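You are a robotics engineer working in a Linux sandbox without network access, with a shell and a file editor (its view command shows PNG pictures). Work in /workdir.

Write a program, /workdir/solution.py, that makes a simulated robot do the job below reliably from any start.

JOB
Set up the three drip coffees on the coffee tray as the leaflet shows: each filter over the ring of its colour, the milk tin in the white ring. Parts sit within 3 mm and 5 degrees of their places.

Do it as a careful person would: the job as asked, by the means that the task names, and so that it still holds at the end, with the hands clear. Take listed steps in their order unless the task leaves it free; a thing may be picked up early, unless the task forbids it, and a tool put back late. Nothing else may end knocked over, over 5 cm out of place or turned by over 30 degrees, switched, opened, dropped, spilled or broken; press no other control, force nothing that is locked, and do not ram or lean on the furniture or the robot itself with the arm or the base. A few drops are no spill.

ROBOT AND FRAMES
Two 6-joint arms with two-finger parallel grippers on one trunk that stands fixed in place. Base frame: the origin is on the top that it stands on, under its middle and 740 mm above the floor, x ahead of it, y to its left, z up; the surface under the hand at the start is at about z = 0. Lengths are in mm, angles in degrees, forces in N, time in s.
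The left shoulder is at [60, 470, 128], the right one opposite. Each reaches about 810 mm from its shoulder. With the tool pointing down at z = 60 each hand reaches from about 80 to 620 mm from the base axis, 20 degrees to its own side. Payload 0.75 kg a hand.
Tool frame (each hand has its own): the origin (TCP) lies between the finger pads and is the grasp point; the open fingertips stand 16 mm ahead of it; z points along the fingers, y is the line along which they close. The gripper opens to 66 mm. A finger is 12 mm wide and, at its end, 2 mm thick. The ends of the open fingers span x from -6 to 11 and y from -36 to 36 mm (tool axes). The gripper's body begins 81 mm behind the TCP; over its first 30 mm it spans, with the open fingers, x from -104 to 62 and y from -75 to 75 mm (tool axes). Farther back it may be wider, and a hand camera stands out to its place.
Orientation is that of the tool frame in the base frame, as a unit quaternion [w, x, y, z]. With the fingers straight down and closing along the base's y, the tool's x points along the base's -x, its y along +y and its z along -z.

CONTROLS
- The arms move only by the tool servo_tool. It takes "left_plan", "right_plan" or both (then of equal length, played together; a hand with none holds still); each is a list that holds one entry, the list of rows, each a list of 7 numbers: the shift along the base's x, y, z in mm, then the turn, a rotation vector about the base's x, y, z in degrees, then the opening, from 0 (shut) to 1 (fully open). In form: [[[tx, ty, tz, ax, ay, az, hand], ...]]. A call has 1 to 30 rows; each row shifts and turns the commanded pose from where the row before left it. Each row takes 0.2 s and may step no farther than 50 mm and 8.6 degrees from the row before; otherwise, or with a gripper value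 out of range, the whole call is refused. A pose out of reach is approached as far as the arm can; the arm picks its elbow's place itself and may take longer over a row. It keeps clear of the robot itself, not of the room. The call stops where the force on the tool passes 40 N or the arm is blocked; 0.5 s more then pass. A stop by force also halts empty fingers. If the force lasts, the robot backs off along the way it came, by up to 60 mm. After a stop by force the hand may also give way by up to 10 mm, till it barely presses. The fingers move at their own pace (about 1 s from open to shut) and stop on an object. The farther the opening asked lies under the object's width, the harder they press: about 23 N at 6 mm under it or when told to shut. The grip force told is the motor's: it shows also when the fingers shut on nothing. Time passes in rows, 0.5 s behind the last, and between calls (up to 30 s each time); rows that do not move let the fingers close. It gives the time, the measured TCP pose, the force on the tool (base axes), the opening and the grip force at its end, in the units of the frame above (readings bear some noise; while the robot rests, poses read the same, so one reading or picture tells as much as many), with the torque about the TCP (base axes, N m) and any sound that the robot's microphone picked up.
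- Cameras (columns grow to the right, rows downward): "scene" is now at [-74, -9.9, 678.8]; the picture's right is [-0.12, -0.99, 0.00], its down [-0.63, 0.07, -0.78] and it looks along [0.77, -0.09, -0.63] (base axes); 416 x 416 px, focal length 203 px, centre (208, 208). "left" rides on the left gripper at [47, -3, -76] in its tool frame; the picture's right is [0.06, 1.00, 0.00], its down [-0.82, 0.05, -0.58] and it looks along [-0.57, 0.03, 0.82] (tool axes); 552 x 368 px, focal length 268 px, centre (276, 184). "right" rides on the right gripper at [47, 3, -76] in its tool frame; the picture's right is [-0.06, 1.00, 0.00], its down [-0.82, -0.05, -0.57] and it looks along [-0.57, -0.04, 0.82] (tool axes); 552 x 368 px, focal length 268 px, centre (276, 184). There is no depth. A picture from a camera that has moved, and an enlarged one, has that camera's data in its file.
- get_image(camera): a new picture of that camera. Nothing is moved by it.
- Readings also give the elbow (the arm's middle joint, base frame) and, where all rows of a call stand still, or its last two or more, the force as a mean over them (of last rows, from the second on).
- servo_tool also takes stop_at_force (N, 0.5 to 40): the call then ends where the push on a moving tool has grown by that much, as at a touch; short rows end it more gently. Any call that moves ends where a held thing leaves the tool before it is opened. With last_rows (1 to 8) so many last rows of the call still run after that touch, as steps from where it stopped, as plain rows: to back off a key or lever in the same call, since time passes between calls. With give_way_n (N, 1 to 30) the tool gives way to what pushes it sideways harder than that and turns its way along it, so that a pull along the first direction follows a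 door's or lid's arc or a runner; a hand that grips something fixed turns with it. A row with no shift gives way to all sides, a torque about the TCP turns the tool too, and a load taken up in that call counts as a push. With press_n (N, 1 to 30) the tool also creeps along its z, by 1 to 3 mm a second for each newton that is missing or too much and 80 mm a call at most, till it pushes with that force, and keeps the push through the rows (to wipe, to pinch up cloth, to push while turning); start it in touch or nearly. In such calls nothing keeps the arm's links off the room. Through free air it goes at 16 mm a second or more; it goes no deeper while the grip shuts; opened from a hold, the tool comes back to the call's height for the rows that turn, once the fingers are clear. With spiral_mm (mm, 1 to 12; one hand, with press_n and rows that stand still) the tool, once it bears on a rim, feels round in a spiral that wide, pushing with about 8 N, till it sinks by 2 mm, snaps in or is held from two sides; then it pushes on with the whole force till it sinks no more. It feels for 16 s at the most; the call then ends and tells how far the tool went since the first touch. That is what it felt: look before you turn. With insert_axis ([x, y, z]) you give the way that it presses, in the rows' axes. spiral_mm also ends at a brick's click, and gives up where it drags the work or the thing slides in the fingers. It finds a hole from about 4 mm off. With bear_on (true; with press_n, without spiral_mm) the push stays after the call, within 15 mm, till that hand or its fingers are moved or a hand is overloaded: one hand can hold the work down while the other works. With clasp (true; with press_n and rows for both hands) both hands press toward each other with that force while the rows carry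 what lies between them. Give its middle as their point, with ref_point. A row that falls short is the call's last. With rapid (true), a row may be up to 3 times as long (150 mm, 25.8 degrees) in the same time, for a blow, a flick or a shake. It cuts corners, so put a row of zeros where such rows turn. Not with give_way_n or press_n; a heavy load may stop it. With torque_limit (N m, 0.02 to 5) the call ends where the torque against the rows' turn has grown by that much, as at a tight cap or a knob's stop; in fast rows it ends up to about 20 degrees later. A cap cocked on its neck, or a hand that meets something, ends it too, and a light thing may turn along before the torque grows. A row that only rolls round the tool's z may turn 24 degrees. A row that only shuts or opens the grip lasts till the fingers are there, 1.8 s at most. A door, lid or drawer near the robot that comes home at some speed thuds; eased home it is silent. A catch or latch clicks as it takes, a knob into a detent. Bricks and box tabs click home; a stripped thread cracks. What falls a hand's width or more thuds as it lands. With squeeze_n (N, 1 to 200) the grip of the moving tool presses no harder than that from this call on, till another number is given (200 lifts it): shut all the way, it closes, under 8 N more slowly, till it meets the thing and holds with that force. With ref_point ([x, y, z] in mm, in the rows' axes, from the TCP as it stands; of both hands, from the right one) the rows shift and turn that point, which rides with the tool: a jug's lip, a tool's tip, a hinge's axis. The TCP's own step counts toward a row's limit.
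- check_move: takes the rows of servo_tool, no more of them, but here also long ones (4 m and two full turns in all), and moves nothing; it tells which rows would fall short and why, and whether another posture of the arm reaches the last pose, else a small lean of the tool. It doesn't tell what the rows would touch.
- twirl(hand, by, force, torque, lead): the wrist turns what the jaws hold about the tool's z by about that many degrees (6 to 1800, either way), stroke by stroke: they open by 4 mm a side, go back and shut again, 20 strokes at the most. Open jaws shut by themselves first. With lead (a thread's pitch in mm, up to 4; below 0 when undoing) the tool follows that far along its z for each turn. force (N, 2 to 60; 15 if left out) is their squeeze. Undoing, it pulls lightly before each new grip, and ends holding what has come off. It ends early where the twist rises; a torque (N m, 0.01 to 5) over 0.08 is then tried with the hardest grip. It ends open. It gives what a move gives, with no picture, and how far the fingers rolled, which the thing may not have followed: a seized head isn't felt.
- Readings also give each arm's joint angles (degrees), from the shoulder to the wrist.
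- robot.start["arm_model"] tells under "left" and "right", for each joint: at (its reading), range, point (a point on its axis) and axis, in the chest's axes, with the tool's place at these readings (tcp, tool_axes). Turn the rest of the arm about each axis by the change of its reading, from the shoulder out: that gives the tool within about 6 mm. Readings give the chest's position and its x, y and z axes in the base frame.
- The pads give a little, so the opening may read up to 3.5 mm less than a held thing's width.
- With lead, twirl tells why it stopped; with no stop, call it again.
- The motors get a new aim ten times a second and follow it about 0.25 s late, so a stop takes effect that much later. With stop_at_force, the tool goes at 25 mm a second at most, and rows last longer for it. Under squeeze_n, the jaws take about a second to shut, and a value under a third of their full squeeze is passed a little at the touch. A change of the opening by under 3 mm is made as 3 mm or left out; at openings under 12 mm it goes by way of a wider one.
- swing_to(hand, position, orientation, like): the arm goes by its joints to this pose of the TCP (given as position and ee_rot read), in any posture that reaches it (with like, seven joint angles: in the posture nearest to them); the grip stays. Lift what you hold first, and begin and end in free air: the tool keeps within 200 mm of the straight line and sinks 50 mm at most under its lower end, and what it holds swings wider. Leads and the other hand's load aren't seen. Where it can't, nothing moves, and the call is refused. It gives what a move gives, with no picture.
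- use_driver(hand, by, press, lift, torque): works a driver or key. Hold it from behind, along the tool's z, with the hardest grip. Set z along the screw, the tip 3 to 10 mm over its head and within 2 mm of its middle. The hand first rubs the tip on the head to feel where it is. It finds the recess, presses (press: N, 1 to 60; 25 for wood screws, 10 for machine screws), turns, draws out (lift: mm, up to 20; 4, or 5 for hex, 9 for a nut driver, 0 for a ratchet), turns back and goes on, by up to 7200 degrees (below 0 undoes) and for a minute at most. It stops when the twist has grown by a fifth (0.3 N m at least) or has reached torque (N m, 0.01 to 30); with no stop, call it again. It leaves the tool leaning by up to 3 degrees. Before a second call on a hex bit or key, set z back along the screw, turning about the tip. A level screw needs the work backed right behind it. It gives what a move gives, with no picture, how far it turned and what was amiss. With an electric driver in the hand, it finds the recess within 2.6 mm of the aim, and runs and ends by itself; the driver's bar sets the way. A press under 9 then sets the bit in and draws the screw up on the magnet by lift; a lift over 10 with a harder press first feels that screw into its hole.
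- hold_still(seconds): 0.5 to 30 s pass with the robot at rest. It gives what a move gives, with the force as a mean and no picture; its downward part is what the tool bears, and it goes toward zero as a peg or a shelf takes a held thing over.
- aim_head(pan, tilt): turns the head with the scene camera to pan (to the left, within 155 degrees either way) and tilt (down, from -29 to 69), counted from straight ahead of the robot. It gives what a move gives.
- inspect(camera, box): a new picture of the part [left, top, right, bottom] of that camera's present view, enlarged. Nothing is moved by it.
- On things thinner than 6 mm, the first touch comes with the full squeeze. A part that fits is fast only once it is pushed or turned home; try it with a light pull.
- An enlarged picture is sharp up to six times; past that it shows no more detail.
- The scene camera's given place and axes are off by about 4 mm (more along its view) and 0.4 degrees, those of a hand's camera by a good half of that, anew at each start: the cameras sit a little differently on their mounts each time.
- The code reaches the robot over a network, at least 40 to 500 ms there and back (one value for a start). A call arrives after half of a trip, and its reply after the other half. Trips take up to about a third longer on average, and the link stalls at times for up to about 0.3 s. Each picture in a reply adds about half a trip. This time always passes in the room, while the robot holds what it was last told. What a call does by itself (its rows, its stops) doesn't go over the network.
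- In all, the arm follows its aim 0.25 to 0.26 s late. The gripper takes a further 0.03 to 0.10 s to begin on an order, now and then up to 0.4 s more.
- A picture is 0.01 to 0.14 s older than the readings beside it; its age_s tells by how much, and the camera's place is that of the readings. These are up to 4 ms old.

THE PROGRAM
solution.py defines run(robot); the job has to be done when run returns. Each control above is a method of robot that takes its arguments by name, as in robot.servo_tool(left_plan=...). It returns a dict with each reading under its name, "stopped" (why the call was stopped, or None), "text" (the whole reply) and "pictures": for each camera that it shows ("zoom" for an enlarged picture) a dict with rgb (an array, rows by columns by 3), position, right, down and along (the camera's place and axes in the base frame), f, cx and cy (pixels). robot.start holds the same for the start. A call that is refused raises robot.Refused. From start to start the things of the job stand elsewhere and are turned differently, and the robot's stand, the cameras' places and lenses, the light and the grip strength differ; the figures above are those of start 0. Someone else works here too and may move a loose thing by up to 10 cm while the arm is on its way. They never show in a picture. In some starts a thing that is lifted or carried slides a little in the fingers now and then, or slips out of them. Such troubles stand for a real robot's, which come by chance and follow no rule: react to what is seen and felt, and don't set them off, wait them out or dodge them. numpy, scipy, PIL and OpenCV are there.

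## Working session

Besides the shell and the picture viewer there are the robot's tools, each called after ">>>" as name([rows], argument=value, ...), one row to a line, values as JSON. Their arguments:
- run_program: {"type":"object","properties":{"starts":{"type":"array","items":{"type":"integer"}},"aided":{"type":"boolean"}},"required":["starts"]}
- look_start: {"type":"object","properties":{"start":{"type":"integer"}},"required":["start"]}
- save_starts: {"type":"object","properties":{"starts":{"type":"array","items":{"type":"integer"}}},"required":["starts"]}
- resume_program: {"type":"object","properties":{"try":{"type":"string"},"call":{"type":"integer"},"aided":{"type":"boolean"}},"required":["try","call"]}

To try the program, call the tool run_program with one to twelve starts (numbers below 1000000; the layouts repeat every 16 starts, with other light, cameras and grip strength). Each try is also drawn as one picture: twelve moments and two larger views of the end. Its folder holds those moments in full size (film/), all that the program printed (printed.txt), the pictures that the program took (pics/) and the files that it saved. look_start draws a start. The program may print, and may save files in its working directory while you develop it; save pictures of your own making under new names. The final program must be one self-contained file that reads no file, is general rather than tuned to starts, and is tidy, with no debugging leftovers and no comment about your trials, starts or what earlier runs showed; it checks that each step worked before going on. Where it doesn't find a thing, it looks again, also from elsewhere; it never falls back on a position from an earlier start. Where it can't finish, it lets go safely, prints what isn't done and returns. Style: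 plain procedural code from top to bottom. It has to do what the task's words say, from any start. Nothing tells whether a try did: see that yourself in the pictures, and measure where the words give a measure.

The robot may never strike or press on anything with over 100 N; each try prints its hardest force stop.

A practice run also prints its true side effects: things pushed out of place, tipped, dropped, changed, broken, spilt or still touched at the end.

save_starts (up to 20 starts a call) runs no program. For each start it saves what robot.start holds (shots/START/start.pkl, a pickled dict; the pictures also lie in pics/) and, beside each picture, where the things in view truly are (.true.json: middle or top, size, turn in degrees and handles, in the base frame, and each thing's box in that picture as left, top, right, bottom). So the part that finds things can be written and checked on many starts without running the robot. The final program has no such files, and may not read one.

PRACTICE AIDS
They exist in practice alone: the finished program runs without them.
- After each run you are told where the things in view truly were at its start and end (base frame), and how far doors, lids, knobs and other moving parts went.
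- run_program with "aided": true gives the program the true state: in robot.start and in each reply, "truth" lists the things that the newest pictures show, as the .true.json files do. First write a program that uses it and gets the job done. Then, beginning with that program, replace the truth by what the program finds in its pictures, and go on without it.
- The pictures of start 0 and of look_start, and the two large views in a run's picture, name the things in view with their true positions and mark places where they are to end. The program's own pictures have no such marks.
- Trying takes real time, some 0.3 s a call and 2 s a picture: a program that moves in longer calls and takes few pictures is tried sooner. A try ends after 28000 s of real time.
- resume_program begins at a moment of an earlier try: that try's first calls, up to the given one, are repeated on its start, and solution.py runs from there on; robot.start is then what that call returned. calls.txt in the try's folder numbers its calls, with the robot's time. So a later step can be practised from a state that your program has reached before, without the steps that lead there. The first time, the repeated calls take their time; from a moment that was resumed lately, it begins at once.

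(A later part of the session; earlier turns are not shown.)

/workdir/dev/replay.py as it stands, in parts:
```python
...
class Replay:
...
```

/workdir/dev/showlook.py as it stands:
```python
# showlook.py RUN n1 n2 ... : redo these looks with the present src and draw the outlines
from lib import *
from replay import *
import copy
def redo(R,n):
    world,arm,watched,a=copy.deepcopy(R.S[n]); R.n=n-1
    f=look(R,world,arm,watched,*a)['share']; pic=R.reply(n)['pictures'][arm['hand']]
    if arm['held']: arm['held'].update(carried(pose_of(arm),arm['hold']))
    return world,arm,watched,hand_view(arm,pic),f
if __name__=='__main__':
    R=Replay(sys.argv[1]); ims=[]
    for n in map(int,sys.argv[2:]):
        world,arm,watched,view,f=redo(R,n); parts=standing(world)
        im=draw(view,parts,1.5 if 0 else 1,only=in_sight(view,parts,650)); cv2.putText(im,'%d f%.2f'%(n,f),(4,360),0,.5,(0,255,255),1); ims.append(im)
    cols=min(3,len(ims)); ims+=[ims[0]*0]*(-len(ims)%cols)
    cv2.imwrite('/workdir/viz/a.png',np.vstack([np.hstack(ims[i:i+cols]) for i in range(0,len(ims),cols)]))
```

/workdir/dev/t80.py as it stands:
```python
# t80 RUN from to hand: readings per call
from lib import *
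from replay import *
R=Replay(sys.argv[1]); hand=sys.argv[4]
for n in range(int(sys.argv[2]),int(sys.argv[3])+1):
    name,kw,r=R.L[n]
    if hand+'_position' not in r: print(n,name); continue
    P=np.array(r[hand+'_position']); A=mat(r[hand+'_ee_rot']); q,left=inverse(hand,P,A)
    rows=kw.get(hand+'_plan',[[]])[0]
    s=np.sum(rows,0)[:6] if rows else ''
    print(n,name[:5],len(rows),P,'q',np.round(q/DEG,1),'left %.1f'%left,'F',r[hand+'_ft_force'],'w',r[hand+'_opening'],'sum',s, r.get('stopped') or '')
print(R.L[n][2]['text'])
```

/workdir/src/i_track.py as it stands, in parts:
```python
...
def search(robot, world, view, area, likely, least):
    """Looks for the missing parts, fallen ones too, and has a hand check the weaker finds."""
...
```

```bash
cd /workdir/dev; OMP_NUM_THREADS=1 python t93.py 031 | cut -c1-170
```

```text
19 31161 t held [0. 0.] z+4 t1 open [0.5 0.8] z+0 end [0.5 0.8] ch [0. 0.] est [0.6 0.7] t 0.6 w 17.9
19 31161 t held [0. 0.] z+4 t0 open [ 0.8 -0.5] z+0 end [ 0.8 -0.5] ch [0.5 0.8] est [ 0.7 -0.6] t 0.4 w 17.9
19 31161 t held [0. 0.] z+4 t0 open [0. 0.] z+0 end [0. 0.] ch [0.5 0.8] est [ 0.2 -0.2] t 0.2 w 17.6
19 31161 t held [0. 0.] z+4 t1 open [0. 0.] z+0 end [0. 0.] ch [0. 0.] est [-0.1 -0.1] t 0.2 w 17.9
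19 31161 g held [ 0.7 -0.7] z+3 t0 open [-0.1 -1.4] z+0 end [-0.1 -1.4] ch [ 0.7 -0.7] est [ 0.3 -1.2] t 0.1 w 17.9
19 31161 g held [0. 0.] z+3 t0 open [0. 0.] z+0 end [0. 0.] ch [0. 0.] est [-0.   0.6] t 0.5 w 17.9
19 31161 g held [ 1.4 -0.1] z+3 t0 open [0.7 0.7] z+0 end [0.7 0.7] ch [0. 0.] est [1.1 0.3] t 0.3 w 17.9
19 31162 g held [ 0.8 -0.6] z+5 t1 open [-2.1 -0.9] z+0 end [-2.1 -0.9] ch [0. 0.] est [-1.8 -0.4] t 0.3 w 18.0
19 31168 g held [1.4 0.1] z+5 t0 open [0. 0.] z+0 end [0. 0.] ch [0.6 0.8] est [-0.   0.1] t 0.4 w 17.9
19 31168 g held [0. 0.] z+4 t0 open [-1.4 -0.1] z+0 end [-1.4 -0.1] ch [0. 0.] est [-1.7  0.4] t 0.4 w 17.9
19 31168 g held [0. 0.] z+1 t1 open [-0.6 -0.8] z+0 end [-0.6 -0.8] ch [-0.6 -0.8] est [-1.  -0.2] t 0.4 w 17.9
19 31168 g held [2.8 0.2] z+2 t1 open [ 2.2 -0.5] z+0 end [ 2.2 -0.5] ch [ 1.5 -1.3] est [1.6 0.1] t 0.3 w 17.9
24 31109 t held [ 0.8 -0.6] z+6 t0 open [ 0.8 -0.6] z+0 end [ 0.8 -0.6] ch [0. 0.] est [1.1 0. ] t 0.1 w 17.8
24 31109 t held [0. 0.] z+5 t3 open [ 0.8 -0.6] z+0 end [ 0.8 -0.6] ch [0. 0.] est [0.9 0.2] t 0.2 w 17.8
24 31109 t held [ 1.6 -1.2] z+3 t0 open [ 0.8 -0.6] z+0 end [ 0.8 -0.6] ch [-0.6 -0.8] est [ 0.7 -0.2] t 0.2 w 17.8
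24 31109 g held [0.8 0.6] z+2 t1 open [0.8 0.6] z+0 end [0.8 0.6] ch [ 0.6 -0.8] est [0.5 1.2] t 0.5 w 17.6
24 31109 g held [-0.6  0.8] z+5 t0 open [0. 0.] z+0 end [0. 0.] ch [0. 0.] est [-0.4  0.2] t 0.4 w 17.6
24 31109 g held [2.2 0.5] z+3 t2 open [2.2 0.5] z+0 end [2.2 0.5] ch [0.8 0.6] est [1.9 0.2] t 0.1 w 17.6
24 31110 g held [ 0.7 -0.5] z+4 t1 open [ 0.7 -0.5] z+0 end [ 0.7 -0.5] ch [-0.8  0.8] est [-0.4 -0. ] t 0.5 w 17.8
24 31110 g held [1.4 0.2] z+2 t0 open [ 0.7 -0.5] z+0 end [ 0.7 -0.5] ch [-0.   0.1] est [-0.2  0.3] t 0.4 w 17.8
24 31110 g held [ 2.2 -0.4] z+3 t0 open [1.4 0.2] z+0 end [1.4 0.2] ch [ 2.2 -0.4] est [0.4 0.7] t 0.6 w 17.8
24 31110 g held [1.4 0.2] z+5 t0 open [1.4 0.2] z+0 end [1.4 0.2] ch [1.4 0.2] est [0.1 1. ] t 0.5 w 17.6
24 31132 t held [0. 0.] z+5 t0 open [ 0.2 -1.4] z+0 end [ 0.2 -1.4] ch [-0.6 -0.8] est [ 0.6 -1.3] t 0.3 w 18.0
24 31162 g held [ 0.8 -0.6] z+4 t0 open [1.4 0.1] z+0 end [1.4 0.1] ch [0. 0.] est [0.8 0.5] t 0.5 w 18.0
24 31162 g held [ 0.8 -0.6] z+3 t0 open [1.4 0.1] z+0 end [1.4 0.1] ch [0. 0.] est [0.7 0.7] t 0.6 w 18.0
24 31162 g held [1.4 0.1] z+4 t1 open [2.1 0.9] z+0 end [2.1 0.9] ch [1.4 0.1] est [1.1 0.7] t 0.2 w 17.7
28 31109 t held [ 0.8 -0.6] z+5 t1 open [ 0.8 -0.6] z+0 end [ 0.8 -0.6] ch [0. 0.] est [ 0.5 -0.2] t 0.1 w 17.6
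28 31109 g held [1.4 0.2] z+5 t0 open [ 2.2 -0.4] z+0 end [ 2.2 -0.4] ch [0.6 0.8] est [ 1.  -0.1] t 0.4 w 17.8
28 31132 t held [ 0.8 -0.6] z+1 t1 open [ 1. -2.] z+0 end [ 1. -2.] ch [ 0.2 -1.4] est [ 0.8 -1.5] t 0.0 w 17.8
28 31132 t held [ 1. -2.] z+3 t0 open [ 0.2 -1.4] z+0 end [ 0.2 -1.4] ch [ 1. -2.] est [ 0.1 -0.8] t 0.6 w 17.5
28 31132 t held [ 0.8 -0.6] z+3 t1 open [ 0.2 -1.4] z+0 end [ 0.2 -1.4] ch [ 1. -2.] est [ 0.3 -1.2] t 1.6 w 17.5
28 31132 g held [ 0.5 -2.2] z+6 t3 open [ 0.5 -2.2] z+0 end [ 0.5 -2.2] ch [-0.1 -1.4] est [ 0.1 -1.5] t 0.2 w 17.5
28 31132 g held [-0.8 -0.6] z+7 t2 open [0. 0.] z+0 end [0. 0.] ch [-0.1 -1.4] est [ 0.1 -0.2] t 0.5 w 17.5
28 31132 g held [ 0.6 -0.8] z+7 t3 open [0. 0.] z+0 end [0. 0.] ch [ 0.6 -0.8] est [ 0.1 -0. ] t 0.6 w 18.0
28 31162 t held [ 0.1 -1.4] z+4 t1 open [ 0.1 -1.4] z+0 end [ 0.1 -1.4] ch [ 0.8 -0.6] est [ 0.2 -1. ] t 0.4 w 18.0
28 31162 t held [ 0.8 -0.6] z+5 t0 open [ 0.8 -0.6] z+0 end [ 0.8 -0.6] ch [-0.6 -0.8] est [ 0.8 -0.6] t 0.3 w 18.0
28 31162 t held [1.4 0.1] z+5 t2 open [0. 0.] z+0 end [0. 0.] ch [ 0.8 -0.6] est [-0.3 -0. ] t 0.5 w 18.0
28 31168 t held [0.6 0.8] z+5 t0 open [0. 0.] z+0 end [0. 0.] ch [ 0.8 -0.6] est [-1.   0.1] t 0.5 w 17.7
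28 31168 t held [1.4 0.1] z+6 t2 open [1.4 0.1] z+0 end [1.4 0.1] ch [0. 0.] est [1.2 0.6] t 0.1 w 17.7
28 31168 t held [0. 0.] z+7 t0 open [0. 0.] z+0 end [0. 0.] ch [0.6 0.8] est [ 0.7 -0.3] t 0.1 w 17.9
32 31110 t held [ 0.8 -2.1] z+8 t0 open [ 0.6 -0.7] z+0 end [ 0.6 -0.7] ch [ 0.  -1.4] est [-0.1 -0.1] t 0.2 w 17.8
32 31162 t held [ 1.5 -1.3] z+7 t2 open [ 2.2 -0.5] z+0 end [ 2.2 -0.5] ch [ 0.8 -0.6] est [ 2.4 -0.9] t 0.4 w 18.0
32 31168 t held [0.6 0.8] z+3 t1 open [1.4 0.1] z+0 end [1.4 0.1] ch [ 0.8 -0.6] est [0.6 0.3] t 0.1 w 17.7
44 31132 g held [ 1.6 -1.2] z+11 t0 open [ 1.6 -1.2] z+0 end [ 1.6 -1.2] ch [0. 0.] est [ 0.7 -0.7] t 0.7 w 17.8
0 15 25 held [-0.1 -0.4] [0.7 0.8] move [-0.2  0. ] [1.1 0.4] end [-0.3 -0.3] [1.1 0.8] est-true [0.1 0.2] [0.6 0.7]
15 25 26 held [ 0.8 -0.1] [0.8 0.4] move [-0.2 -0.1] [0.8 0.6] end [ 0.6 -0.2] [1.  0.6] est-true [-0.3  0.3] [0.5 0.4]
25 33 17 held [ 0.7 -0.6] [0.6 0.9] move [-0.1 -0. ] [0.6 0.7] end [ 0.7 -0.6] [0.7 0.7] est-true [-0.2  0.2] [0.5 0.3]
33 60 1 held [ 1.6 -1.2] [0. 0.] move [0. 0.] [0. 0.] end [ 1.6 -1.2] [0. 0.] est-true [-0.9  0.5] [0. 0.]
```

View /workdir/runs/031_start110/film.png

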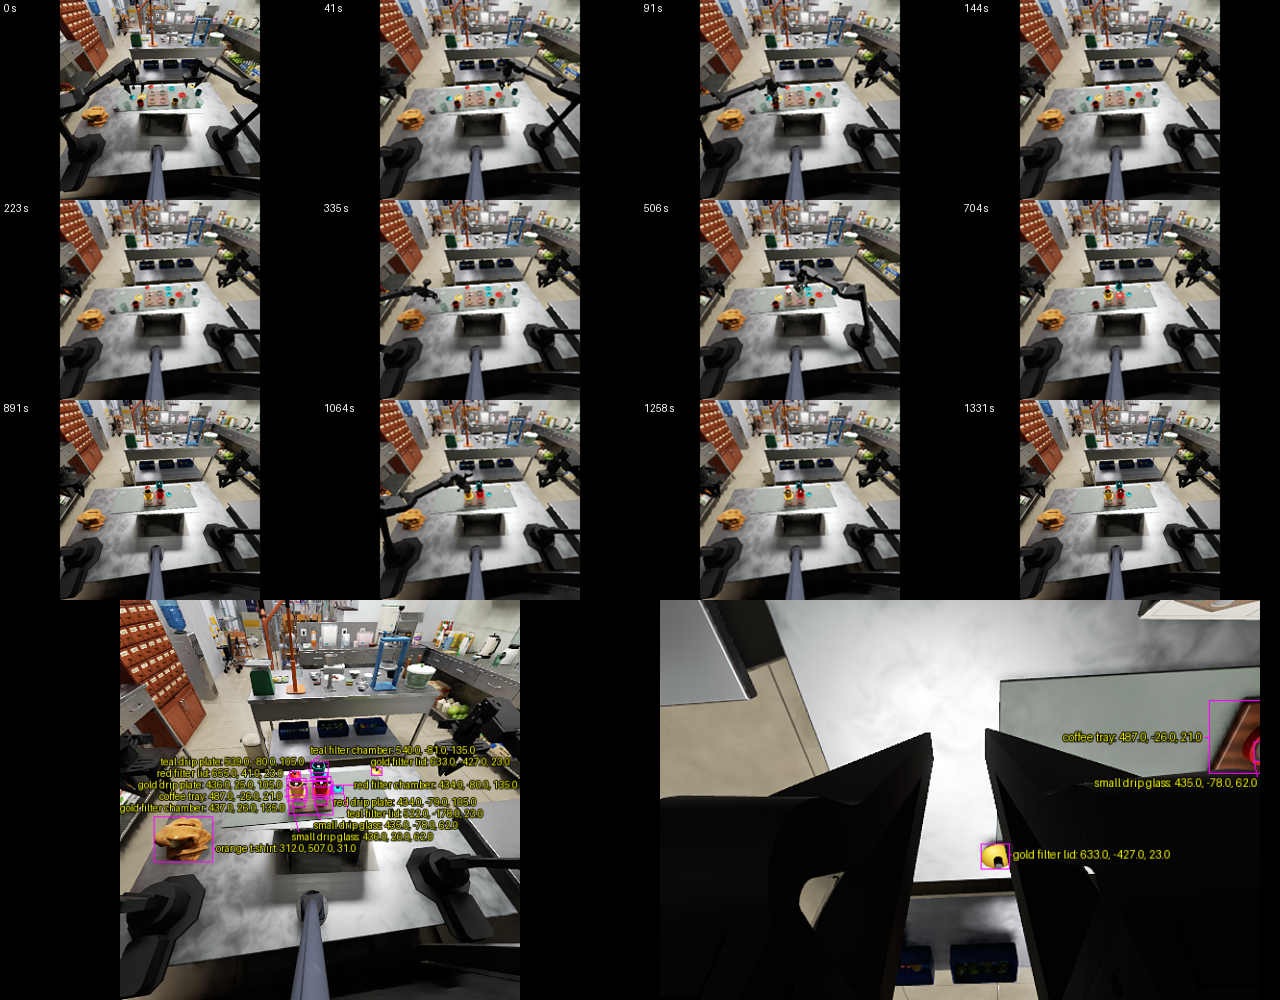

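```bash
cd /workdir/dev; cat > t98.py <<'E'
from lib import *
from replay import *
R=Replay(sys.argv[1])
for n in range(int(sys.argv[2]),int(sys.argv[3])):
    ts=[t for t in R.L[n][2].get('truth',[]) if sys.argv[4] in t['name']]
    if ts and R.L[n][0]!='inspect': print(n,R.L[n][0],[(t['centre'],t['tilt']) for t in ts])
E
python t98.py 031_start110 488 510 disc; awk '$1>=490 && $1<=585' ../runs/031_start110/notes.txt | cut -c1-170; OMP_NUM_THREADS=1 python showlook.py 031_start110 493 541 544 582 863
```

```text
488 servo_tool [([554.0, -377.0, 24.0], 0), ([539.0, -79.0, 142.0], 0), ([609.0, 307.0, 24.0], 0)]
489 servo_tool [([554.0, -377.0, 24.0], 0), ([539.0, -79.0, 142.0], 0), ([609.0, 307.0, 24.0], 0)]
490 get_image [([554.0, -377.0, 24.0], 0), ([539.0, -79.0, 142.0], 0), ([609.0, 307.0, 24.0], 0)]
491 servo_tool [([554.0, -377.0, 24.0], 0), ([539.0, -79.0, 142.0], 0), ([609.0, 307.0, 24.0], 0)]
492 get_image [([554.0, -377.0, 24.0], 0), ([539.0, -79.0, 142.0], 0), ([609.0, 307.0, 24.0], 0)]
493 servo_tool [([554.0, -377.0, 24.0], 0), ([539.0, -79.0, 142.0], 0), ([609.0, 307.0, 24.0], 0)]
494 servo_tool [([554.0, -377.0, 24.0], 0), ([539.0, -79.0, 142.0], 0), ([609.0, 307.0, 24.0], 0)]
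495 servo_tool [([554.0, -377.0, 24.0], 0), ([539.0, -79.0, 142.0], 0), ([609.0, 307.0, 24.0], 0)]
496 servo_tool [([554.0, -377.0, 24.0], 0), ([539.0, -79.0, 142.0], 0), ([609.0, 307.0, 24.0], 0)]
497 servo_tool [([554.0, -377.0, 24.0], 0), ([539.0, -79.0, 142.0], 0), ([609.0, 307.0, 24.0], 0)]
498 servo_tool [([554.0, -377.0, 24.0], 0), ([539.0, -79.0, 142.0], 0), ([609.0, 307.0, 24.0], 0)]
499 servo_tool [([554.0, -377.0, 24.0], 0), ([539.0, -79.0, 142.0], 0), ([609.0, 307.0, 24.0], 0)]
500 servo_tool [([554.0, -377.0, 24.0], 0), ([540.0, -80.0, 142.0], 0), ([609.0, 307.0, 24.0], 0)]
501 servo_tool [([554.0, -377.0, 24.0], 0), ([539.0, -81.0, 142.0], 0), ([609.0, 307.0, 24.0], 0)]
502 swing_to [([554.0, -377.0, 24.0], 0), ([539.0, -81.0, 142.0], 0), ([609.0, 307.0, 24.0], 0)]
503 servo_tool [([554.0, -377.0, 24.0], 0), ([539.0, -81.0, 142.0], 0), ([609.0, 307.0, 24.0], 0)]
504 servo_tool [([554.0, -377.0, 24.0], 0), ([539.0, -81.0, 142.0], 0), ([609.0, 307.0, 24.0], 0)]
505 servo_tool [([554.0, -377.0, 24.0], 0), ([539.0, -81.0, 142.0], 0), ([609.0, 307.0, 24.0], 0)]
506 servo_tool [([554.0, -377.0, 24.0], 0), ([539.0, -81.0, 142.0], 0), ([609.0, 307.0, 24.0], 0)]
507 get_image [([554.0, -377.0, 24.0], 0), ([539.0, -81.0, 142.0], 0), ([609.0, 307.0, 24.0], 0)]
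490    look f0.88 d[ 0.   0.1 -0.1] [-0.  0.  0.] disc 0.91 [-0.5  0.7  0.2] [0.  0.2 0. ]
490    ok off [ 0.  -0.1] dz 0.2 tilt 0.2  
490 DISC teal share 0.91 [ 0.  -0.1] [ 0.2 -0.2]
490 MOVE t794 disc: [537. -76. 127.] -> teal right lean 28 take 0 put 0 cost 13
492    look f0.87 d[ 0.1 -0.   0. ] [-0. -0. -0.] disc 0.85 [-0.1 -0.1  0.1] [ 0.  0. -0.]
499    ease 6 [0.4 0.2 0.5] tilt 0.3
501 STOPPED servo_tool stopped in row 9 (right hand): the held thing left the tool; the commanded pose is now the measured one
502 FORGET disc: [536.6 -76.2 126.7]
504 TROUBLE it slipped out
504 RESURVEY
539 FOUND []
539 FOUND [('disc:', [323.0, 140.0, 18.0], [-0.84, 0.0, -0.55], 0.66)]
541    look f0.76 d[-0.  -0.1  0.2] [ 0.   0.1 -0.1] disc 0.45 [-1.1 -1.1 -0.1] [ 0.4  4.2 -0.5]
541 AGAIN disc: 0.45>0.45 [0. 0. 0.] [0. 0. 0.]
541 MOVE t863 disc: [335. 139.  26.] -> [446. 225.  30.] left lean 152 take 247 put 130 cost 58
544    look f0.20 d[-0.   0.  -0.1] [-0. -0.  0.] disc 0.00 [0. 0. 0.] [0. 0. 0.]
544 AGAIN disc: 0.00>0.00 [0. 0. 0.] [0. 0. 0.]
544 FORGET disc: [335.5 139.2  26.3]
544 TROUBLE it isn't where it was
544 RESURVEY
580 FOUND []
580 FOUND [('disc:', [350.0, 44.0, 22.0], [-0.86, -0.12, -0.49], 0.68)]
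582    look f0.80 d[0.  0.1 0.3] [ 0.1 -0.   0. ] disc 0.47 [ 1.6  1.3 -0. ] [ 0.9  2.8 -2.4]
582 AGAIN disc: 0.47>0.47 [0. 0. 0.] [0. 0. 0.]
582 MOVE t932 disc: [601. 311.   8.] -> gold left lean 24 take 0 put 0 cost 4
584    look f0.81 d[-0.1 -0.2 -0.2] [-0.1 -0.  -0. ] disc 0.99 [ 0.1  0.4 -0.1] [-0.  0. -0.]Traceback (most recent call last):
  File "/workdir/dev/showlook.py", line 13, in <module>
    world,arm,watched,view,f=redo(R,n); parts=standing(world)
                             ~~~~^^^^^
  File "/workdir/dev/showlook.py", line 6, in redo
    world,arm,watched,a=copy.deepcopy(R.S[n]); R.n=n-1
                                      ~~~^^^
KeyError: 493
```

```bash
cd /workdir/dev; OMP_NUM_THREADS=1 python showlook.py 031_start110 492 541 544 582 863;  OMP_NUM_THREADS=1 python t80.py 031_start110 493 503 right | cut -c1-200; grep -h -A1 "FOUND \[(" ../runs/02[4-8]*/notes.txt ../runs/03*/notes.txt | grep -v "^--" | cut -c1-200 | head -n 90
```

```text
493 servo 8 [530.  -83.9 190.7] q [39.6 32.2 55.1 -0.6 63.2  0.2] left 43.8 F [-3.7, -4.0, -1.0] w 21.8 sum [ 17.2    9.5  -34.4   -0.14   0.11  -0.1 ] 
494 servo 1 [531.7 -82.8 188.1] q [39.6 32.6 54.9 -0.6 62.9  0.2] left 43.4 F [-4.2, -2.8, -1.5] w 21.8 sum [ 0.8   1.3  -2.9   0.12  0.14  0.02] 
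495 servo 1 [532.4 -80.7 186.5] q [39.5 32.9 54.8 -0.2 62.4  0.2] left 43.3 F [-2.3, -1.6, -0.7] w 21.8 sum [ 0.7   1.3  -3.4   0.09  0.2   0.03] 
496 servo 1 [532.6 -80.6 180.7] q [39.5 33.6 54.5  0.  62.9  0.1] left 42.7 F [-5.8, -3.9, -1.7] w 21.8 sum [ 0.6   0.5  -3.1  -0.13  0.14  0.03] 
497 servo 1 [535.3 -78.3 177.8] q [39.5 34.3 53.8 -0.1 62.6  0.2] left 41.3 F [-1.9, -1.6, 0.0] w 21.8 sum [ 2.    1.6  -3.8   0.11 -0.04  0.06] 
498 servo 1 [536.5 -77.5 178.5] q [39.5 34.2 54.1 -0.  61.8  0.1] left 41.9 F [-1.1, -0.5, 0.7] w 21.8 sum [ 0.7   0.6  -2.5  -0.2   0.13  0.03] 
499 servo 1 [536.  -77.9 175.6] q [39.5 34.4 54.1  0.  62.1  0.1] left 41.9 F [0.7, 1.4, 1.2] w 21.8 sum [-0.9  -0.7  -2.   -0.27  0.37  0.04] 
500 servo 2 [536.7 -78.5 175.4] q [39.4 34.6 53.9 -0.1 62.3  0.2] left 41.4 F [0.3, 0.8, 0.9] w 11.8 sum [0. 0. 0. 0. 0. 0.] 
501 servo 9 [535.6 -80.5 234. ] q [39.3 36.9 38.4 -0.1 75.7  0.2] left 16.9 F [-4.7, -3.6, -2.8] w 0.0 sum [ 0.3  -0.9  59.3   0.42 -0.41 -0.64] stopped in row 9 (right hand): the held thing left the 
502 swing 0 [535.2 -80.9 229.8] q [39.4 37.  38.9 -0.2 75.7  0.3] left 17.6 F [-1.7, -1.4, -2.0] w 0.0 sum  
503 servo 2 [535.4 -80.8 230.3] q [39.3 36.9 38.9 -0.1 75.5  0.3] left 17.6 F [0.0, 0.3, -1.1] w 18.0 sum [0. 0. 0. 0. 0. 0.] 
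time: 811.1
left_position: [308.9, 426.6, 299.9]
left_ee_rot: [0.018, 0.028, 0.999, -0.027]
left_ft_force: [0.1, 0.2, 0.8]
left_mean force: [0.08, -0.33, -0.2]
left_torque: [-0.01, -0.03, 0.04]
left_opening: 66.0
left_gripper_force: 0.1
left_joint angles: [7.7, -20.2, 0.0, 96.8, 2.9, 101.0, 5.1]
left_elbow: [13.1, 475.9, 430.1]
right_position: [535.4, -80.8, 230.3]
right_ee_rot: [0.233, -0.324, 0.913, 0.083]
right_ft_force: [0.0, 0.3, -1.1]
right_mean force: [-0.6, 0.1, -0.89]
right_torque: [-0.03, 0.04, 0.0]
right_opening: 18.0
right_gripper_force: 0.0
right_joint angles: [39.3, 37.1, 0.0, 38.6, -0.1, 75.7, 0.2]
right_elbow: [236.9, -325.0, 332.0]
right joints allow a turn about the tool's z of: [170.0, -170.0]
chest position: [0.1, -0.0, 128.1]
chest axes: [[1.0, 0.0, 0.0], [0.0, 1.0, 0.0], [0.0, 0.0, 1.0]]
head pan, tilt: [-5.9, 50.0]
123 FOUND [('glass:', [424.0, 295.0, 48.0], [-0.0, 0.0, 1.0], 0.74)]
125    look f0.80 d[-0.2  0.1  0. ] [0.1 0.1 0. ] glass 0.76 [ 0.2 -0.3 -0.3] [-0.   0.1  0. ]
 26 FOUND [('plate:gold', [503.0, 36.0, 16.0], [0.0, 0.0, 1.0], 0.77)]
 29    look f0.80 d[-0.1 -0.3 -1.1] [-0.2  0.1 -0. ] plate 0.88 [0.4 0.3 0.4] [-0.4 -0.5  0. ]
170 FOUND [('tin:', [404.0, 144.0, 34.0], [-0.0, 0.0, 1.0], 0.94)]
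170 MOVE t283 tin: [404. 144.   8.] -> white left lean 48 take -16 put 0 cost 12
556 FOUND [('lid:red', [437.0, -335.0, 22.0], [-0.0, 0.0, 1.0], 1.03)]
556 MOVE t907 lid:red [ 437. -335.    8.] -> red right lean 19 take 0 put 0 cost 1
358 FOUND [('disc:', [609.0, -301.0, 24.0], [-0.0, 0.0, 1.0], 1.08)]
358 MOVE t540 disc: [ 609. -301.    8.] -> teal right lean 32 take 0 put 0 cost 10
407 FOUND [('disc:', [540.0, -289.0, 24.0], [-0.0, 0.0, 1.0], 1.12)]
407 MOVE t588 disc: [ 528. -190.    8.] -> teal right lean 32 take 0 put 0 cost 10
432 FOUND [('disc:', [472.0, -239.0, 32.0], [0.33, 0.12, 0.94], 0.91)]
432 MOVE t663 disc: [ 467. -241.   17.] -> teal right lean 24 take 0 put 0 cost 5
142 FOUND [('tin:', [517.0, 56.0, 64.0], [-0.25, 0.36, 0.9], 0.64)]
144    look f0.81 d[-0.  -0.1 -0.2] [-0.1 -0.1  0. ] tin 0.43 [-1.4  0.3 -1.3] [-0.6  1.9 -0.9]
181 FOUND [('tin:', [500.0, 32.0, 65.0], [-0.46, -0.03, 0.89], 0.42)]
183    look f0.78 d[ 0.  -0.2 -0.4] [ 0.1  0.  -0.1] tin 0.27 [0. 0. 0.] [0. 0. 0.]
185 FOUND [('tin:', [415.0, 55.0, 64.0], [-0.18, 0.46, 0.87], 0.77)]
187    look f0.80 d[-0.2  0.2 -0.1] [ 0.1  0.1 -0. ] tin 0.45 [-0.7 -0.6 -0.1] [ 1.2 -3.2  2. ]
225 FOUND [('tin:', [508.0, 51.0, 66.0], [-0.46, 0.24, 0.86], 0.57)]
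227    look f0.80 d[ 0.1  0.1 -0.1] [ 0. -0.  0.] tin 0.38 [-1.5  0.1 -1.4] [-0.8 -0.3 -0.3]
229 FOUND [('tin:', [416.0, 55.0, 64.0], [-0.19, 0.45, 0.87], 0.63)]
231    look f0.78 d[-0.  -0.1  0.1] [ 0.1 -0.   0. ] tin 0.39 [ 0.1 -0.3  0.2] [ 0.8 -3.7  2.1]
233 FOUND [('tin:', [508.0, 55.0, 67.0], [-0.4, 0.38, 0.83], 0.56)]
235    look f0.81 d[ 0.1 -0.2 -0.2] [ 0. -0. -0.] tin 0.43 [0.8 0.2 0.1] [-2.3 -2.2 -0.1]
274 FOUND [('tin:', [511.0, -23.0, 53.0], [-0.16, -0.14, 0.98], 0.53)]
277    look f0.81 d[ 0.  -0.2  0.1] [ 0.1 -0.1 -0. ] tin 0.29 [0. 0. 0.] [0. 0. 0.]
318 FOUND [('tin:', [517.0, -87.0, 65.0], [-0.51, -0.3, 0.8], 0.66)]
320    look f0.81 d[-0.   0.2 -0.3] [ 0.1 -0.   0. ] tin 0.32 [0. 0. 0.] [0. 0. 0.]
363 FOUND [('tin:', [390.0, 54.0, 56.0], [-0.1, -0.02, 0.99], 0.52)]
366    look f0.77 d[-0.4  0.2 -0.1] [ 0.1  0.1 -0.1] tin 0.22 [0. 0. 0.] [0. 0. 0.]
403 FOUND [('tin:', [398.0, 29.0, 65.0], [-0.54, -0.13, 0.83], 0.49)]
405    look f0.77 d[-0.  -0.2  0.1] [ 0.  -0.1 -0.1] tin 0.26 [0. 0. 0.] [0. 0. 0.]
407 FOUND [('tin:', [400.0, 63.0, 65.0], [0.16, -0.13, 0.98], 0.53)]
409    look f0.76 d[-0.1  0.1 -0.2] [0. 0. 0.] tin 0.24 [0. 0. 0.] [0. 0. 0.]
1191 FOUND [('tin:', [402.0, -9.0, 64.0], [-0.07, -0.4, 0.91], 0.54)]
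1194    look f0.77 d[ 0.2 -0.5 -0.6] [-0. -0. -0.] tin 0.40 [ 0.  -0.2 -0.6] [-1.9 -1.  -0.6]
1233 FOUND [('tin:', [397.0, 29.0, 66.0], [-0.55, -0.13, 0.82], 0.42)]
1235    look f0.79 d[-0.1  0.1 -0.1] [ 0. -0.  0.] tin 0.30 [0. 0. 0.] [0. 0. 0.]
1237 FOUND [('tin:', [401.0, -31.0, 56.0], [0.24, 0.0, 0.97], 0.51)]
1240    look f0.79 d[-0.1  0.2 -0.2] [ 0.  0. -0.] tin 0.31 [0. 0. 0.] [0. 0. 0.]
1281 FOUND [('tin:', [399.0, -98.0, 65.0], [-0.07, 0.26, 0.96], 0.59)]
1283    look f0.76 d[ 0.1 -0.1 -0. ] [-0. -0. -0.] tin 0.23 [0. 0. 0.] [0. 0. 0.]
1286 FOUND [('tin:', [403.0, -12.0, 64.0], [-0.03, -0.35, 0.93], 0.59)]
1289    look f0.76 d[-0.1  0.1 -0.1] [ 0.1 -0.   0.1] tin 0.32 [0. 0. 0.] [0. 0. 0.]
1330 FOUND [('tin:', [399.0, -31.0, 61.0], [0.23, 0.07, 0.97], 0.51)]
1333    look f0.78 d[-0.2 -0.  -0.1] [-0.  0.  0.] tin 0.34 [0. 0. 0.] [0. 0. 0.]
1335 FOUND [('tin:', [494.0, -105.0, 61.0], [-0.03, 0.21, 0.98], 0.63)]
1337    look f0.76 d[-0.   0.   0.1] [ 0.  -0.1 -0. ] tin 0.30 [0. 0. 0.] [0. 0. 0.]
1342 FOUND [('tin:', [503.0, 50.0, 66.0], [-0.52, 0.29, 0.8], 0.55)]
1344    look f0.80 d[-0.  -0.  -0.3] [-0.1 -0.  -0. ] tin 0.42 [0.6 0.3 0.3] [-2.9  1.1 -2.3]
1404 FOUND [('tin:', [318.0, -213.0, 31.0], [0.02, -0.3, 0.96], 0.56)]
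1406    look f0.79 d[0.1 0.1 0.1] [ 0.  -0.1 -0.1] tin 0.31 [0. 0. 0.] [0. 0. 0.]
1477 FOUND [('tin:', [397.0, -69.0, 66.0], [-0.54, 0.0, 0.84], 0.5)]
1479    look f0.77 d[ 0.4 -0.2 -0.1] [-0.1 -0.1 -0.1] tin 0.31 [0. 0. 0.] [0. 0. 0.]
1483 FOUND [('tin:', [468.0, -116.0, 63.0], [0.23, -0.01, 0.97], 0.62)]
1485    look f0.77 d[0.1 0.  0. ] [ 0.1 -0.1 -0. ] tin 0.35 [0. 0. 0.] [0. 0. 0.]
1488 FOUND [('tin:', [507.0, -22.0, 55.0], [-0.09, -0.16, 0.98], 0.55)]
1491    look f0.77 d[ 0.1 -0.1 -0.2] [-0. -0. -0.] tin 0.29 [0. 0. 0.] [0. 0. 0.]
1592 FOUND [('tin:', [378.0, 52.0, 42.0], [-0.42, -0.14, 0.9], 0.51)]
1594    look f0.73 d[ 0.2  0.  -0.2] [-0. -0. -0.] tin 0.26 [0. 0. 0.] [0. 0. 0.]
1596 FOUND [('tin:', [485.0, 57.0, 58.0], [0.18, -0.02, 0.98], 0.6)]
1598    look f0.72 d[ 0.  -0.1 -0.2] [-0. -0. -0.] tin 0.27 [0. 0. 0.] [0. 0. 0.]
1639 FOUND [('tin:', [485.0, 57.0, 57.0], [0.2, -0.03, 0.98], 0.59)]
1641    look f0.73 d[ 0.4  0.1 -0.2] [ 0.1 -0.   0. ] tin 0.26 [0. 0. 0.] [0. 0. 0.]
161 FOUND [('glass:', [395.0, -547.0, 40.0], [0.0, 0.0, 1.0], 0.87)]
161 MOVE t267 glass: [ 395. -547.   -0.] -> teal right lean 24 take 0 put 0 cost 2
143 FOUND [('lid:red', [681.0, -40.0, 19.0], [0.22, -0.0, 0.98], 0.86)]
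143 MOVE t207 lid:red [678. -40.   5.] -> [ 483. -123.   27.] right lean 64 take 0 put -16 cost 45
282 FOUND [('glass:', [632.0, 214.0, 33.0], [0.81, 0.58, 0.08], 0.9)]
282 MOVE t419 glass: [600. 191.  30.] -> [540. 212.  19.] left lean 88 take 39 put -24 cost 15
524 FOUND [('disc:', [531.0, -287.0, 24.0], [-0.0, 0.0, 1.0], 0.99)]
524 MOVE t795 disc: [326. 168.   3.] -> [377.  51.   8.] left lean 24 take -16 put 0 cost 12
149 FOUND [('glass:', [420.0, -357.0, 48.0], [0.0, 0.0, 1.0], 0.84)]
149 MOVE t212 glass: [ 420. -357.    8.] -> teal right lean 24 take 0 put 0 cost 2
 97 FOUND [('lid:teal', [582.0, 251.0, 22.0], [-0.0, 0.0, 1.0], 0.94)]
 97 MOVE t118 lid:teal [582. 251.   8.] -> [477. -20.  22.] left lean 24 take -8 put 0 cost 13
244 FOUND [('glass:', [402.0, -401.0, 35.0], [0.33, -0.94, 0.04], 0.84)]
244 MOVE t352 glass: [ 389. -363.   33.] -> [ 393. -354.   16.] right lean 80 take -65 put -24 cost 14
280 FOUND [('glass:', [402.0, -401.0, 35.0], [0.33, -0.94, 0.04], 0.69)]
282    look f0.66 d[-0.1 -0.1 -0.2] [-0.   0.1 -0.1] glass 0.51 [-0.8  0.3  0.1] [-1.6 -0.6 -0.8]
341 FOUND [('glass:', [405.0, -365.0, 35.0], [0.83, -0.55, -0.02], 0.71)]
343    look f0.57 d[0.2 0.1 0.3] [0. 0. 0.] glass 0.22 [0. 0. 0.] [0. 0. 0.]
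343 FOUND [('glass:', [393.0, -357.0, 48.0], [0.0, 0.0, 1.0], 0.64)]
345    look f0.70 d[ 0.1 -0.1 -0.1] [-0.1  0.1 -0. ] glass 0.58 [-0.2  0.2  0.5] [ 0.1 -0.4  0. ]
491 FOUND [('chamber:teal', [485.0, -437.0, 36.0], [0.01, -0.31, 0.95], 0.98)]
491 MOVE t731 chamber:teal [ 485. -427.    6.] -> teal right lean 28 take -36 put 8 cost 5
 96 FOUND [('tin:', [442.0, 278.0, 43.0], [-0.54, -0.23, 0.81], 0.54)]
 98    look f0.60 d[-0.1  0.2  0. ] [ 0.  0. -0.] tin 0.22 [0. 0. 0.] [0. 0. 0.]
```

View /workdir/viz/a.png

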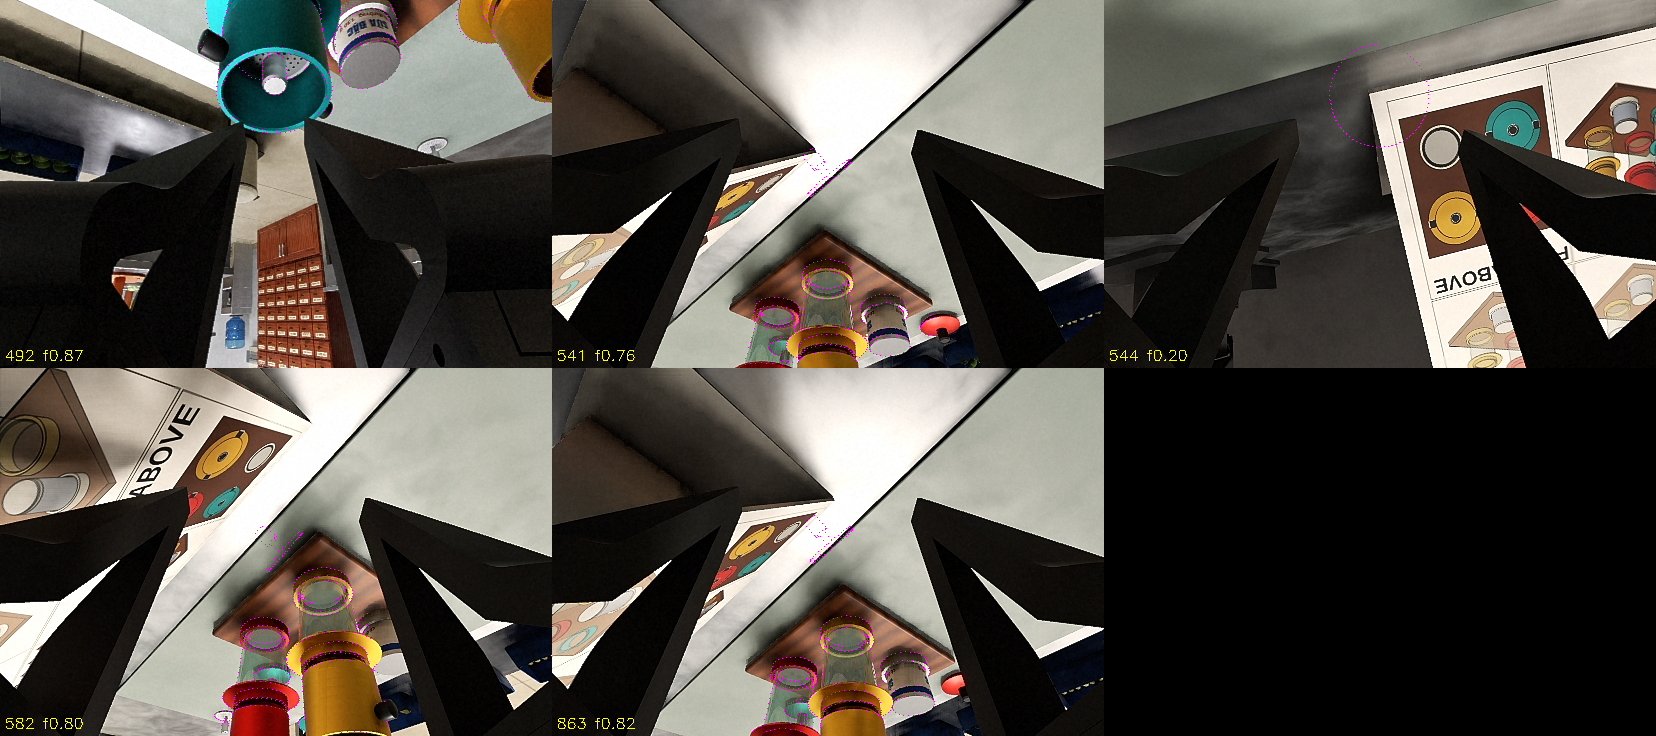

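```bash
cd /workdir/dev; cat > t99.py <<'E'
# shares at the close look that follows a weak find, and what came of it
import glob,re
for f in sorted(glob.glob('/workdir/runs/0[23]*/notes.txt')):
    run=f.split('/')[3]
    if run in('024_start130',) or run<'022': continue
    ls=open(f).read().split('\n')
    for i,l in enumerate(ls):
        m=re.search(r"FOUND \[\('(\w+):\w*', (\[.*?\]), (\[.*?\]), ([\d.]+)\)\]",l)
        if not m: continue
        k=m[1]; up=eval(m[3])[2]
        looks=[re.search(k+r' (\d\.\d\d)',x[20:]) for x in ls[i+1:i+8] if ' look ' in x]; looks=[x[1] for x in looks if x][:2]
        ag=[re.search(r'>(\S+)',x)[1] for x in ls[i+1:i+4] if 'AGAIN' in x]
        nxt=[x.split()[1] for x in ls[i+1:i+14] if re.search(r'\d (FORGET|TROUBLE)|held',x)][:1]
        print(run,k,'head',m[4],'up %.2f'%up,looks,ag,nxt)
E
python t99.py | sort -k2,2 -k4,4n; cat > t100.py <<'E'
# the miss at the end of the last ease of each seating, radial and lateral, by kind and lean
import glob,re,numpy as np
np.set_printoptions(precision=2,suppress=True)
H={'left':-52,'right':40}; out={}
for f in sorted(glob.glob('/workdir/runs/0[23]*/notes.txt')):
    if f.split('/')[3]<'025': continue
    cur=None
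    for l in open(f):
        if ' MOVE ' in l: m=re.search(r'MOVE t\d+ (\w+):\w* \[.*?\] -> (\w+) (\w+) lean (\d+)',l); cur=m and m.groups()
        m=re.search(r' ease \d+ \[(.*?)\]',l)
        if m: e=np.array(m[1].split(),float)
        m=re.search(r'(ok|REDO) off \[(.*?)\]',l)
        if m and cur:
            a=np.radians(H[cur[2]]); B=np.array([[np.cos(a),np.sin(a)],[-np.sin(a),np.cos(a)]])
            out.setdefault((cur[0],int(cur[3])>=19),[]).append(np.r_[B@e[:2],e[2],B@np.array(m[2].split(),float)])
for k,v in sorted(out.items()): print(k,len(v),np.mean(v,0),np.std(v,0))
E
python t100.py
```

```text
022_start1 chamber head 0.76 up 0.27 ['0.53', '0.74'] ['0.84'] ['TROUBLE']
022_start5 chamber head 0.83 up 0.34 ['0.72'] [] ['look']
022_start2 chamber head 1.01 up 0.32 ['0.90', '0.95'] [] ['look']
022_start2 chamber head 1.03 up -0.00 ['0.78'] [] ['look']
022_start0 chamber head 1.06 up 1.00 [] [] ['look']
022_start0 disc head 0.82 up -0.52 [] [] ['look']
022_start1 disc head 0.95 up -0.31 ['0.50'] [] ['look']
022_start5 disc head 1.03 up 1.00 [] [] ['look']
022_start1 glass head 0.43 up 0.03 ['0.29'] ['0.29'] ['FORGET']
022_start1 glass head 0.45 up -0.02 ['0.37', '0.29'] ['0.37'] ['FORGET']
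022_start2 glass head 0.5 up 0.08 ['0.26', '0.57'] ['0.69'] ['look']
022_start6 glass head 0.5 up 0.13 ['0.34'] ['0.34'] ['FORGET']
022_start1 glass head 0.52 up -0.14 ['0.42'] ['0.42'] []
022_start1 glass head 0.53 up -0.02 ['0.40'] ['0.40'] ['look']
022_start1 glass head 0.53 up -0.09 ['0.21', '0.40'] ['0.21'] ['FORGET']
022_start6 glass head 0.53 up 0.16 ['0.29'] ['0.29'] ['FORGET']
022_start1 glass head 0.54 up 0.26 ['0.38', '0.42'] ['0.38'] ['FORGET']
022_start6 glass head 0.54 up 0.05 ['0.54', '0.39'] ['0.54'] ['FORGET']
022_start1 glass head 0.55 up 0.09 ['0.30'] ['0.30'] ['FORGET']
022_start6 glass head 0.58 up -0.01 ['0.16'] [] ['FORGET']
022_start6 glass head 0.58 up 0.03 ['0.21'] ['0.21'] ['FORGET']
022_start0 glass head 0.73 up 0.11 ['0.63', '0.47'] [] ['look']
022_start5 glass head 0.78 up 1.00 ['0.71'] [] ['look']
022_start0 lid head 0.9 up 1.00 [] [] []
022_start2 lid head 0.98 up 1.00 [] [] []
022_start1 lid head 1.04 up 1.00 [] ['0.37'] ['FORGET']
022_start5 lid head 1.06 up 1.00 [] [] []
022_start2 tin head 0.92 up 0.01 ['0.72'] [] ['look']
022_start1 tin head 0.99 up 0.01 ['0.76'] [] ['look']
022_start5 tin head 1.0 up 0.00 ['0.82'] [] ['look']
022_start6 tin head 1.01 up -0.01 ['0.85'] [] ['look']
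022_start0 tin head 1.03 up 0.00 ['0.85'] [] ['look']
('chamber', False) 21 [-0.25 -0.07 -0.48  0.05 -0.49] [0.36 0.35 0.88 0.56 0.46]
('chamber', True) 133 [-0.16  0.05 -0.84  0.04 -0.04] [0.46 0.47 1.24 0.7  0.61]
('disc', False) 68 [-0.33 -0.09 -1.08 -0.18 -0.12] [0.44 0.46 1.13 0.78 0.5 ]
('disc', True) 130 [-0.29  0.01 -0.97  0.27 -0.01] [0.42 0.5  1.36 0.95 0.74]
('glass', False) 89 [-0.22 -0.   -0.89 -0.07 -0.02] [0.5  0.43 1.17 0.46 0.49]
('glass', True) 64 [-0.09 -0.   -0.93  0.11  0.04] [0.54 0.51 1.36 0.55 0.52]
('lid', False) 2 [-0.24 -0.06  0.1  -0.44 -0.68] [0.37 0.21 0.1  0.56 0.05]
('lid', True) 110 [-0.02 -0.03 -0.62  0.15  0.11] [0.36 0.36 0.93 0.57 0.47]
('plate', False) 87 [-0.03 -0.   -0.59 -0.06 -0.1 ] [0.35 0.37 1.   0.54 0.69]
('plate', True) 67 [ 0.06  0.04 -0.5   0.27  0.11] [0.36 0.4  0.96 0.51 0.48]
('tin', True) 50 [-0.18  0.06 -0.88 -0.3   0.04] [0.41 0.42 1.15 0.46 0.45]Traceback (most recent call last):
  File "/workdir/dev/t99.py", line 10, in <module>
    k=m[1]; up=eval(m[3])[2]
               ~~~~^^^^^^
  File "<string>", line 1
    [-0.87, -0.37, 0.33], 0.95), ('glass:', [438.0, -346.0, 31.0], [-0.87, 0.43, 0.25]
                              ^
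SyntaxError: unmatched ')'
```

```bash
cd /workdir/dev; sed -i 's/(\\\[\.\*?\\\]), (\\\[\.\*?\\\])/(\\[[^]]*\\]), (\\[[^]]*\\])/' t99.py; python t99.py | sort -k2,2 -k4,4n | awk '$4<0.9' | grep -v "^022"
```

```text
023_start111 chamber head 0.47 up 0.38 ['0.29'] ['0.29'] ['FORGET']
023_start111 chamber head 0.5 up 0.20 ['0.32', '0.47'] ['0.32'] ['FORGET']
023_start111 chamber head 0.52 up -0.11 ['0.29'] ['0.29'] ['FORGET']
023_start111 chamber head 0.52 up -0.13 ['0.44'] ['0.67'] []
023_start111 chamber head 0.55 up -0.07 ['0.41', '0.37'] ['0.41'] ['FORGET']
023_start111 chamber head 0.55 up 0.07 ['0.29', '0.41'] ['0.29'] ['FORGET']
023_start111 chamber head 0.57 up 0.19 ['0.36'] ['0.36'] ['FORGET']
023_start111 chamber head 0.58 up -0.17 ['0.47', '0.00'] ['0.47'] ['FORGET']
023_start111 chamber head 0.58 up 0.15 ['0.36'] ['0.36'] ['FORGET']
023_start111 chamber head 0.67 up -0.09 ['0.35', '0.29'] ['0.35'] ['FORGET']
023_start111 chamber head 0.7 up 0.07 ['0.33', '0.35'] ['0.33'] ['FORGET']
023_start111 chamber head 0.72 up 0.12 ['0.45', '0.36'] ['0.45'] ['FORGET']
023_start111 chamber head 0.72 up 0.43 ['0.38'] ['0.38'] ['FORGET']
031_start110 disc head 0.56 up -0.55 ['0.51'] ['0.51'] []
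031_start110 disc head 0.66 up -0.55 ['0.45', '0.00'] ['0.45'] ['FORGET']
031_start110 disc head 0.68 up -0.49 ['0.47', '0.99'] ['0.47'] ['look']
023_start120 disc head 0.89 up 1.00 ['0.76'] [] ['look']
028_start155 disc head 0.89 up 1.00 ['0.86'] [] ['look']
023_start113 glass head 0.42 up 0.01 ['0.38'] ['0.38'] ['FORGET']
023_start113 glass head 0.46 up 0.02 ['0.22', '0.38'] ['0.22'] ['FORGET']
023_start113 glass head 0.49 up 0.02 ['0.17', '0.22'] ['0.17'] ['FORGET']
023_start113 glass head 0.54 up 0.98 ['0.16'] ['0.16'] ['FORGET']
023_start113 glass head 0.55 up 0.04 ['0.22', '0.24'] ['0.22'] ['FORGET']
023_start113 glass head 0.61 up 0.09 ['0.68'] [] []
023_start113 glass head 0.64 up 0.09 ['0.24', '0.16'] ['0.24'] ['FORGET']
025_start137 glass head 0.64 up 1.00 ['0.58', '0.62'] ['0.58'] ['look']
023_start113 glass head 0.65 up 0.10 ['0.71'] [] ['look']
025_start137 glass head 0.69 up 0.04 ['0.51', '0.42'] ['0.51'] ['look']
025_start137 glass head 0.71 up -0.02 ['0.22', '0.58'] ['0.22'] ['FORGET']
024_start111 glass head 0.74 up 1.00 ['0.76', '0.72'] [] ['look']
026_start141 glass head 0.82 up 0.09 ['0.68', '0.85'] [] ['look']
025_start133 glass head 0.84 up 1.00 ['0.75'] [] ['look']
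025_start137 glass head 0.84 up 0.04 ['0.36'] ['0.36'] ['FORGET']
031_start110 glass head 0.85 up 1.00 ['0.75'] [] ['look']
025_start128 glass head 0.87 up 1.00 ['0.75'] [] ['look']
026_start137 glass head 0.89 up 0.06 ['0.64', '0.72'] [] ['look']
030_start109 lid head 0.66 up 1.00 ['0.90', '0.80'] [] ['FORGET']
030_start109 lid head 0.72 up 0.96 ['0.17', '0.79'] ['0.90'] ['look']
030_start109 lid head 0.81 up 1.00 ['0.80'] [] ['FORGET']
030_start109 lid head 0.83 up 1.00 ['0.85', '0.84'] [] ['look']
025_start129 lid head 0.86 up 0.98 ['0.67', '0.73'] [] ['look']
026_start143 plate head 0.43 up 0.90 ['0.24', '0.50'] ['0.54'] ['FORGET']
026_start143 plate head 0.43 up 0.95 ['0.30', '0.42'] ['0.54'] ['FORGET']
026_start143 plate head 0.45 up 0.92 ['0.25', '0.42'] ['0.54'] ['TROUBLE']
026_start143 plate head 0.45 up 1.00 ['0.53', '0.50'] ['0.53'] ['FORGET']
026_start143 plate head 0.61 up 1.00 ['0.53', '0.51'] ['0.53'] ['FORGET']
027_start2 plate head 0.73 up -1.00 ['0.82', '0.84'] [] ['look']
024_start113 plate head 0.77 up 1.00 ['0.88'] [] ['look']
023_start111 plate head 0.8 up 1.00 ['0.84', '0.79'] [] ['look']
023_start113 plate head 0.8 up 1.00 ['0.88'] [] ['look']
027_start2 plate head 0.87 up -1.00 ['0.90'] [] ['look']
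023_start116 plate head 0.88 up 1.00 ['0.72'] [] ['look']
025_start139 tin head 0.54 up 0.81 ['0.22', '0.23'] ['0.68'] ['TROUBLE']
030_start137 tin head 0.88 up 1.00 ['0.81'] [] ['look']
```

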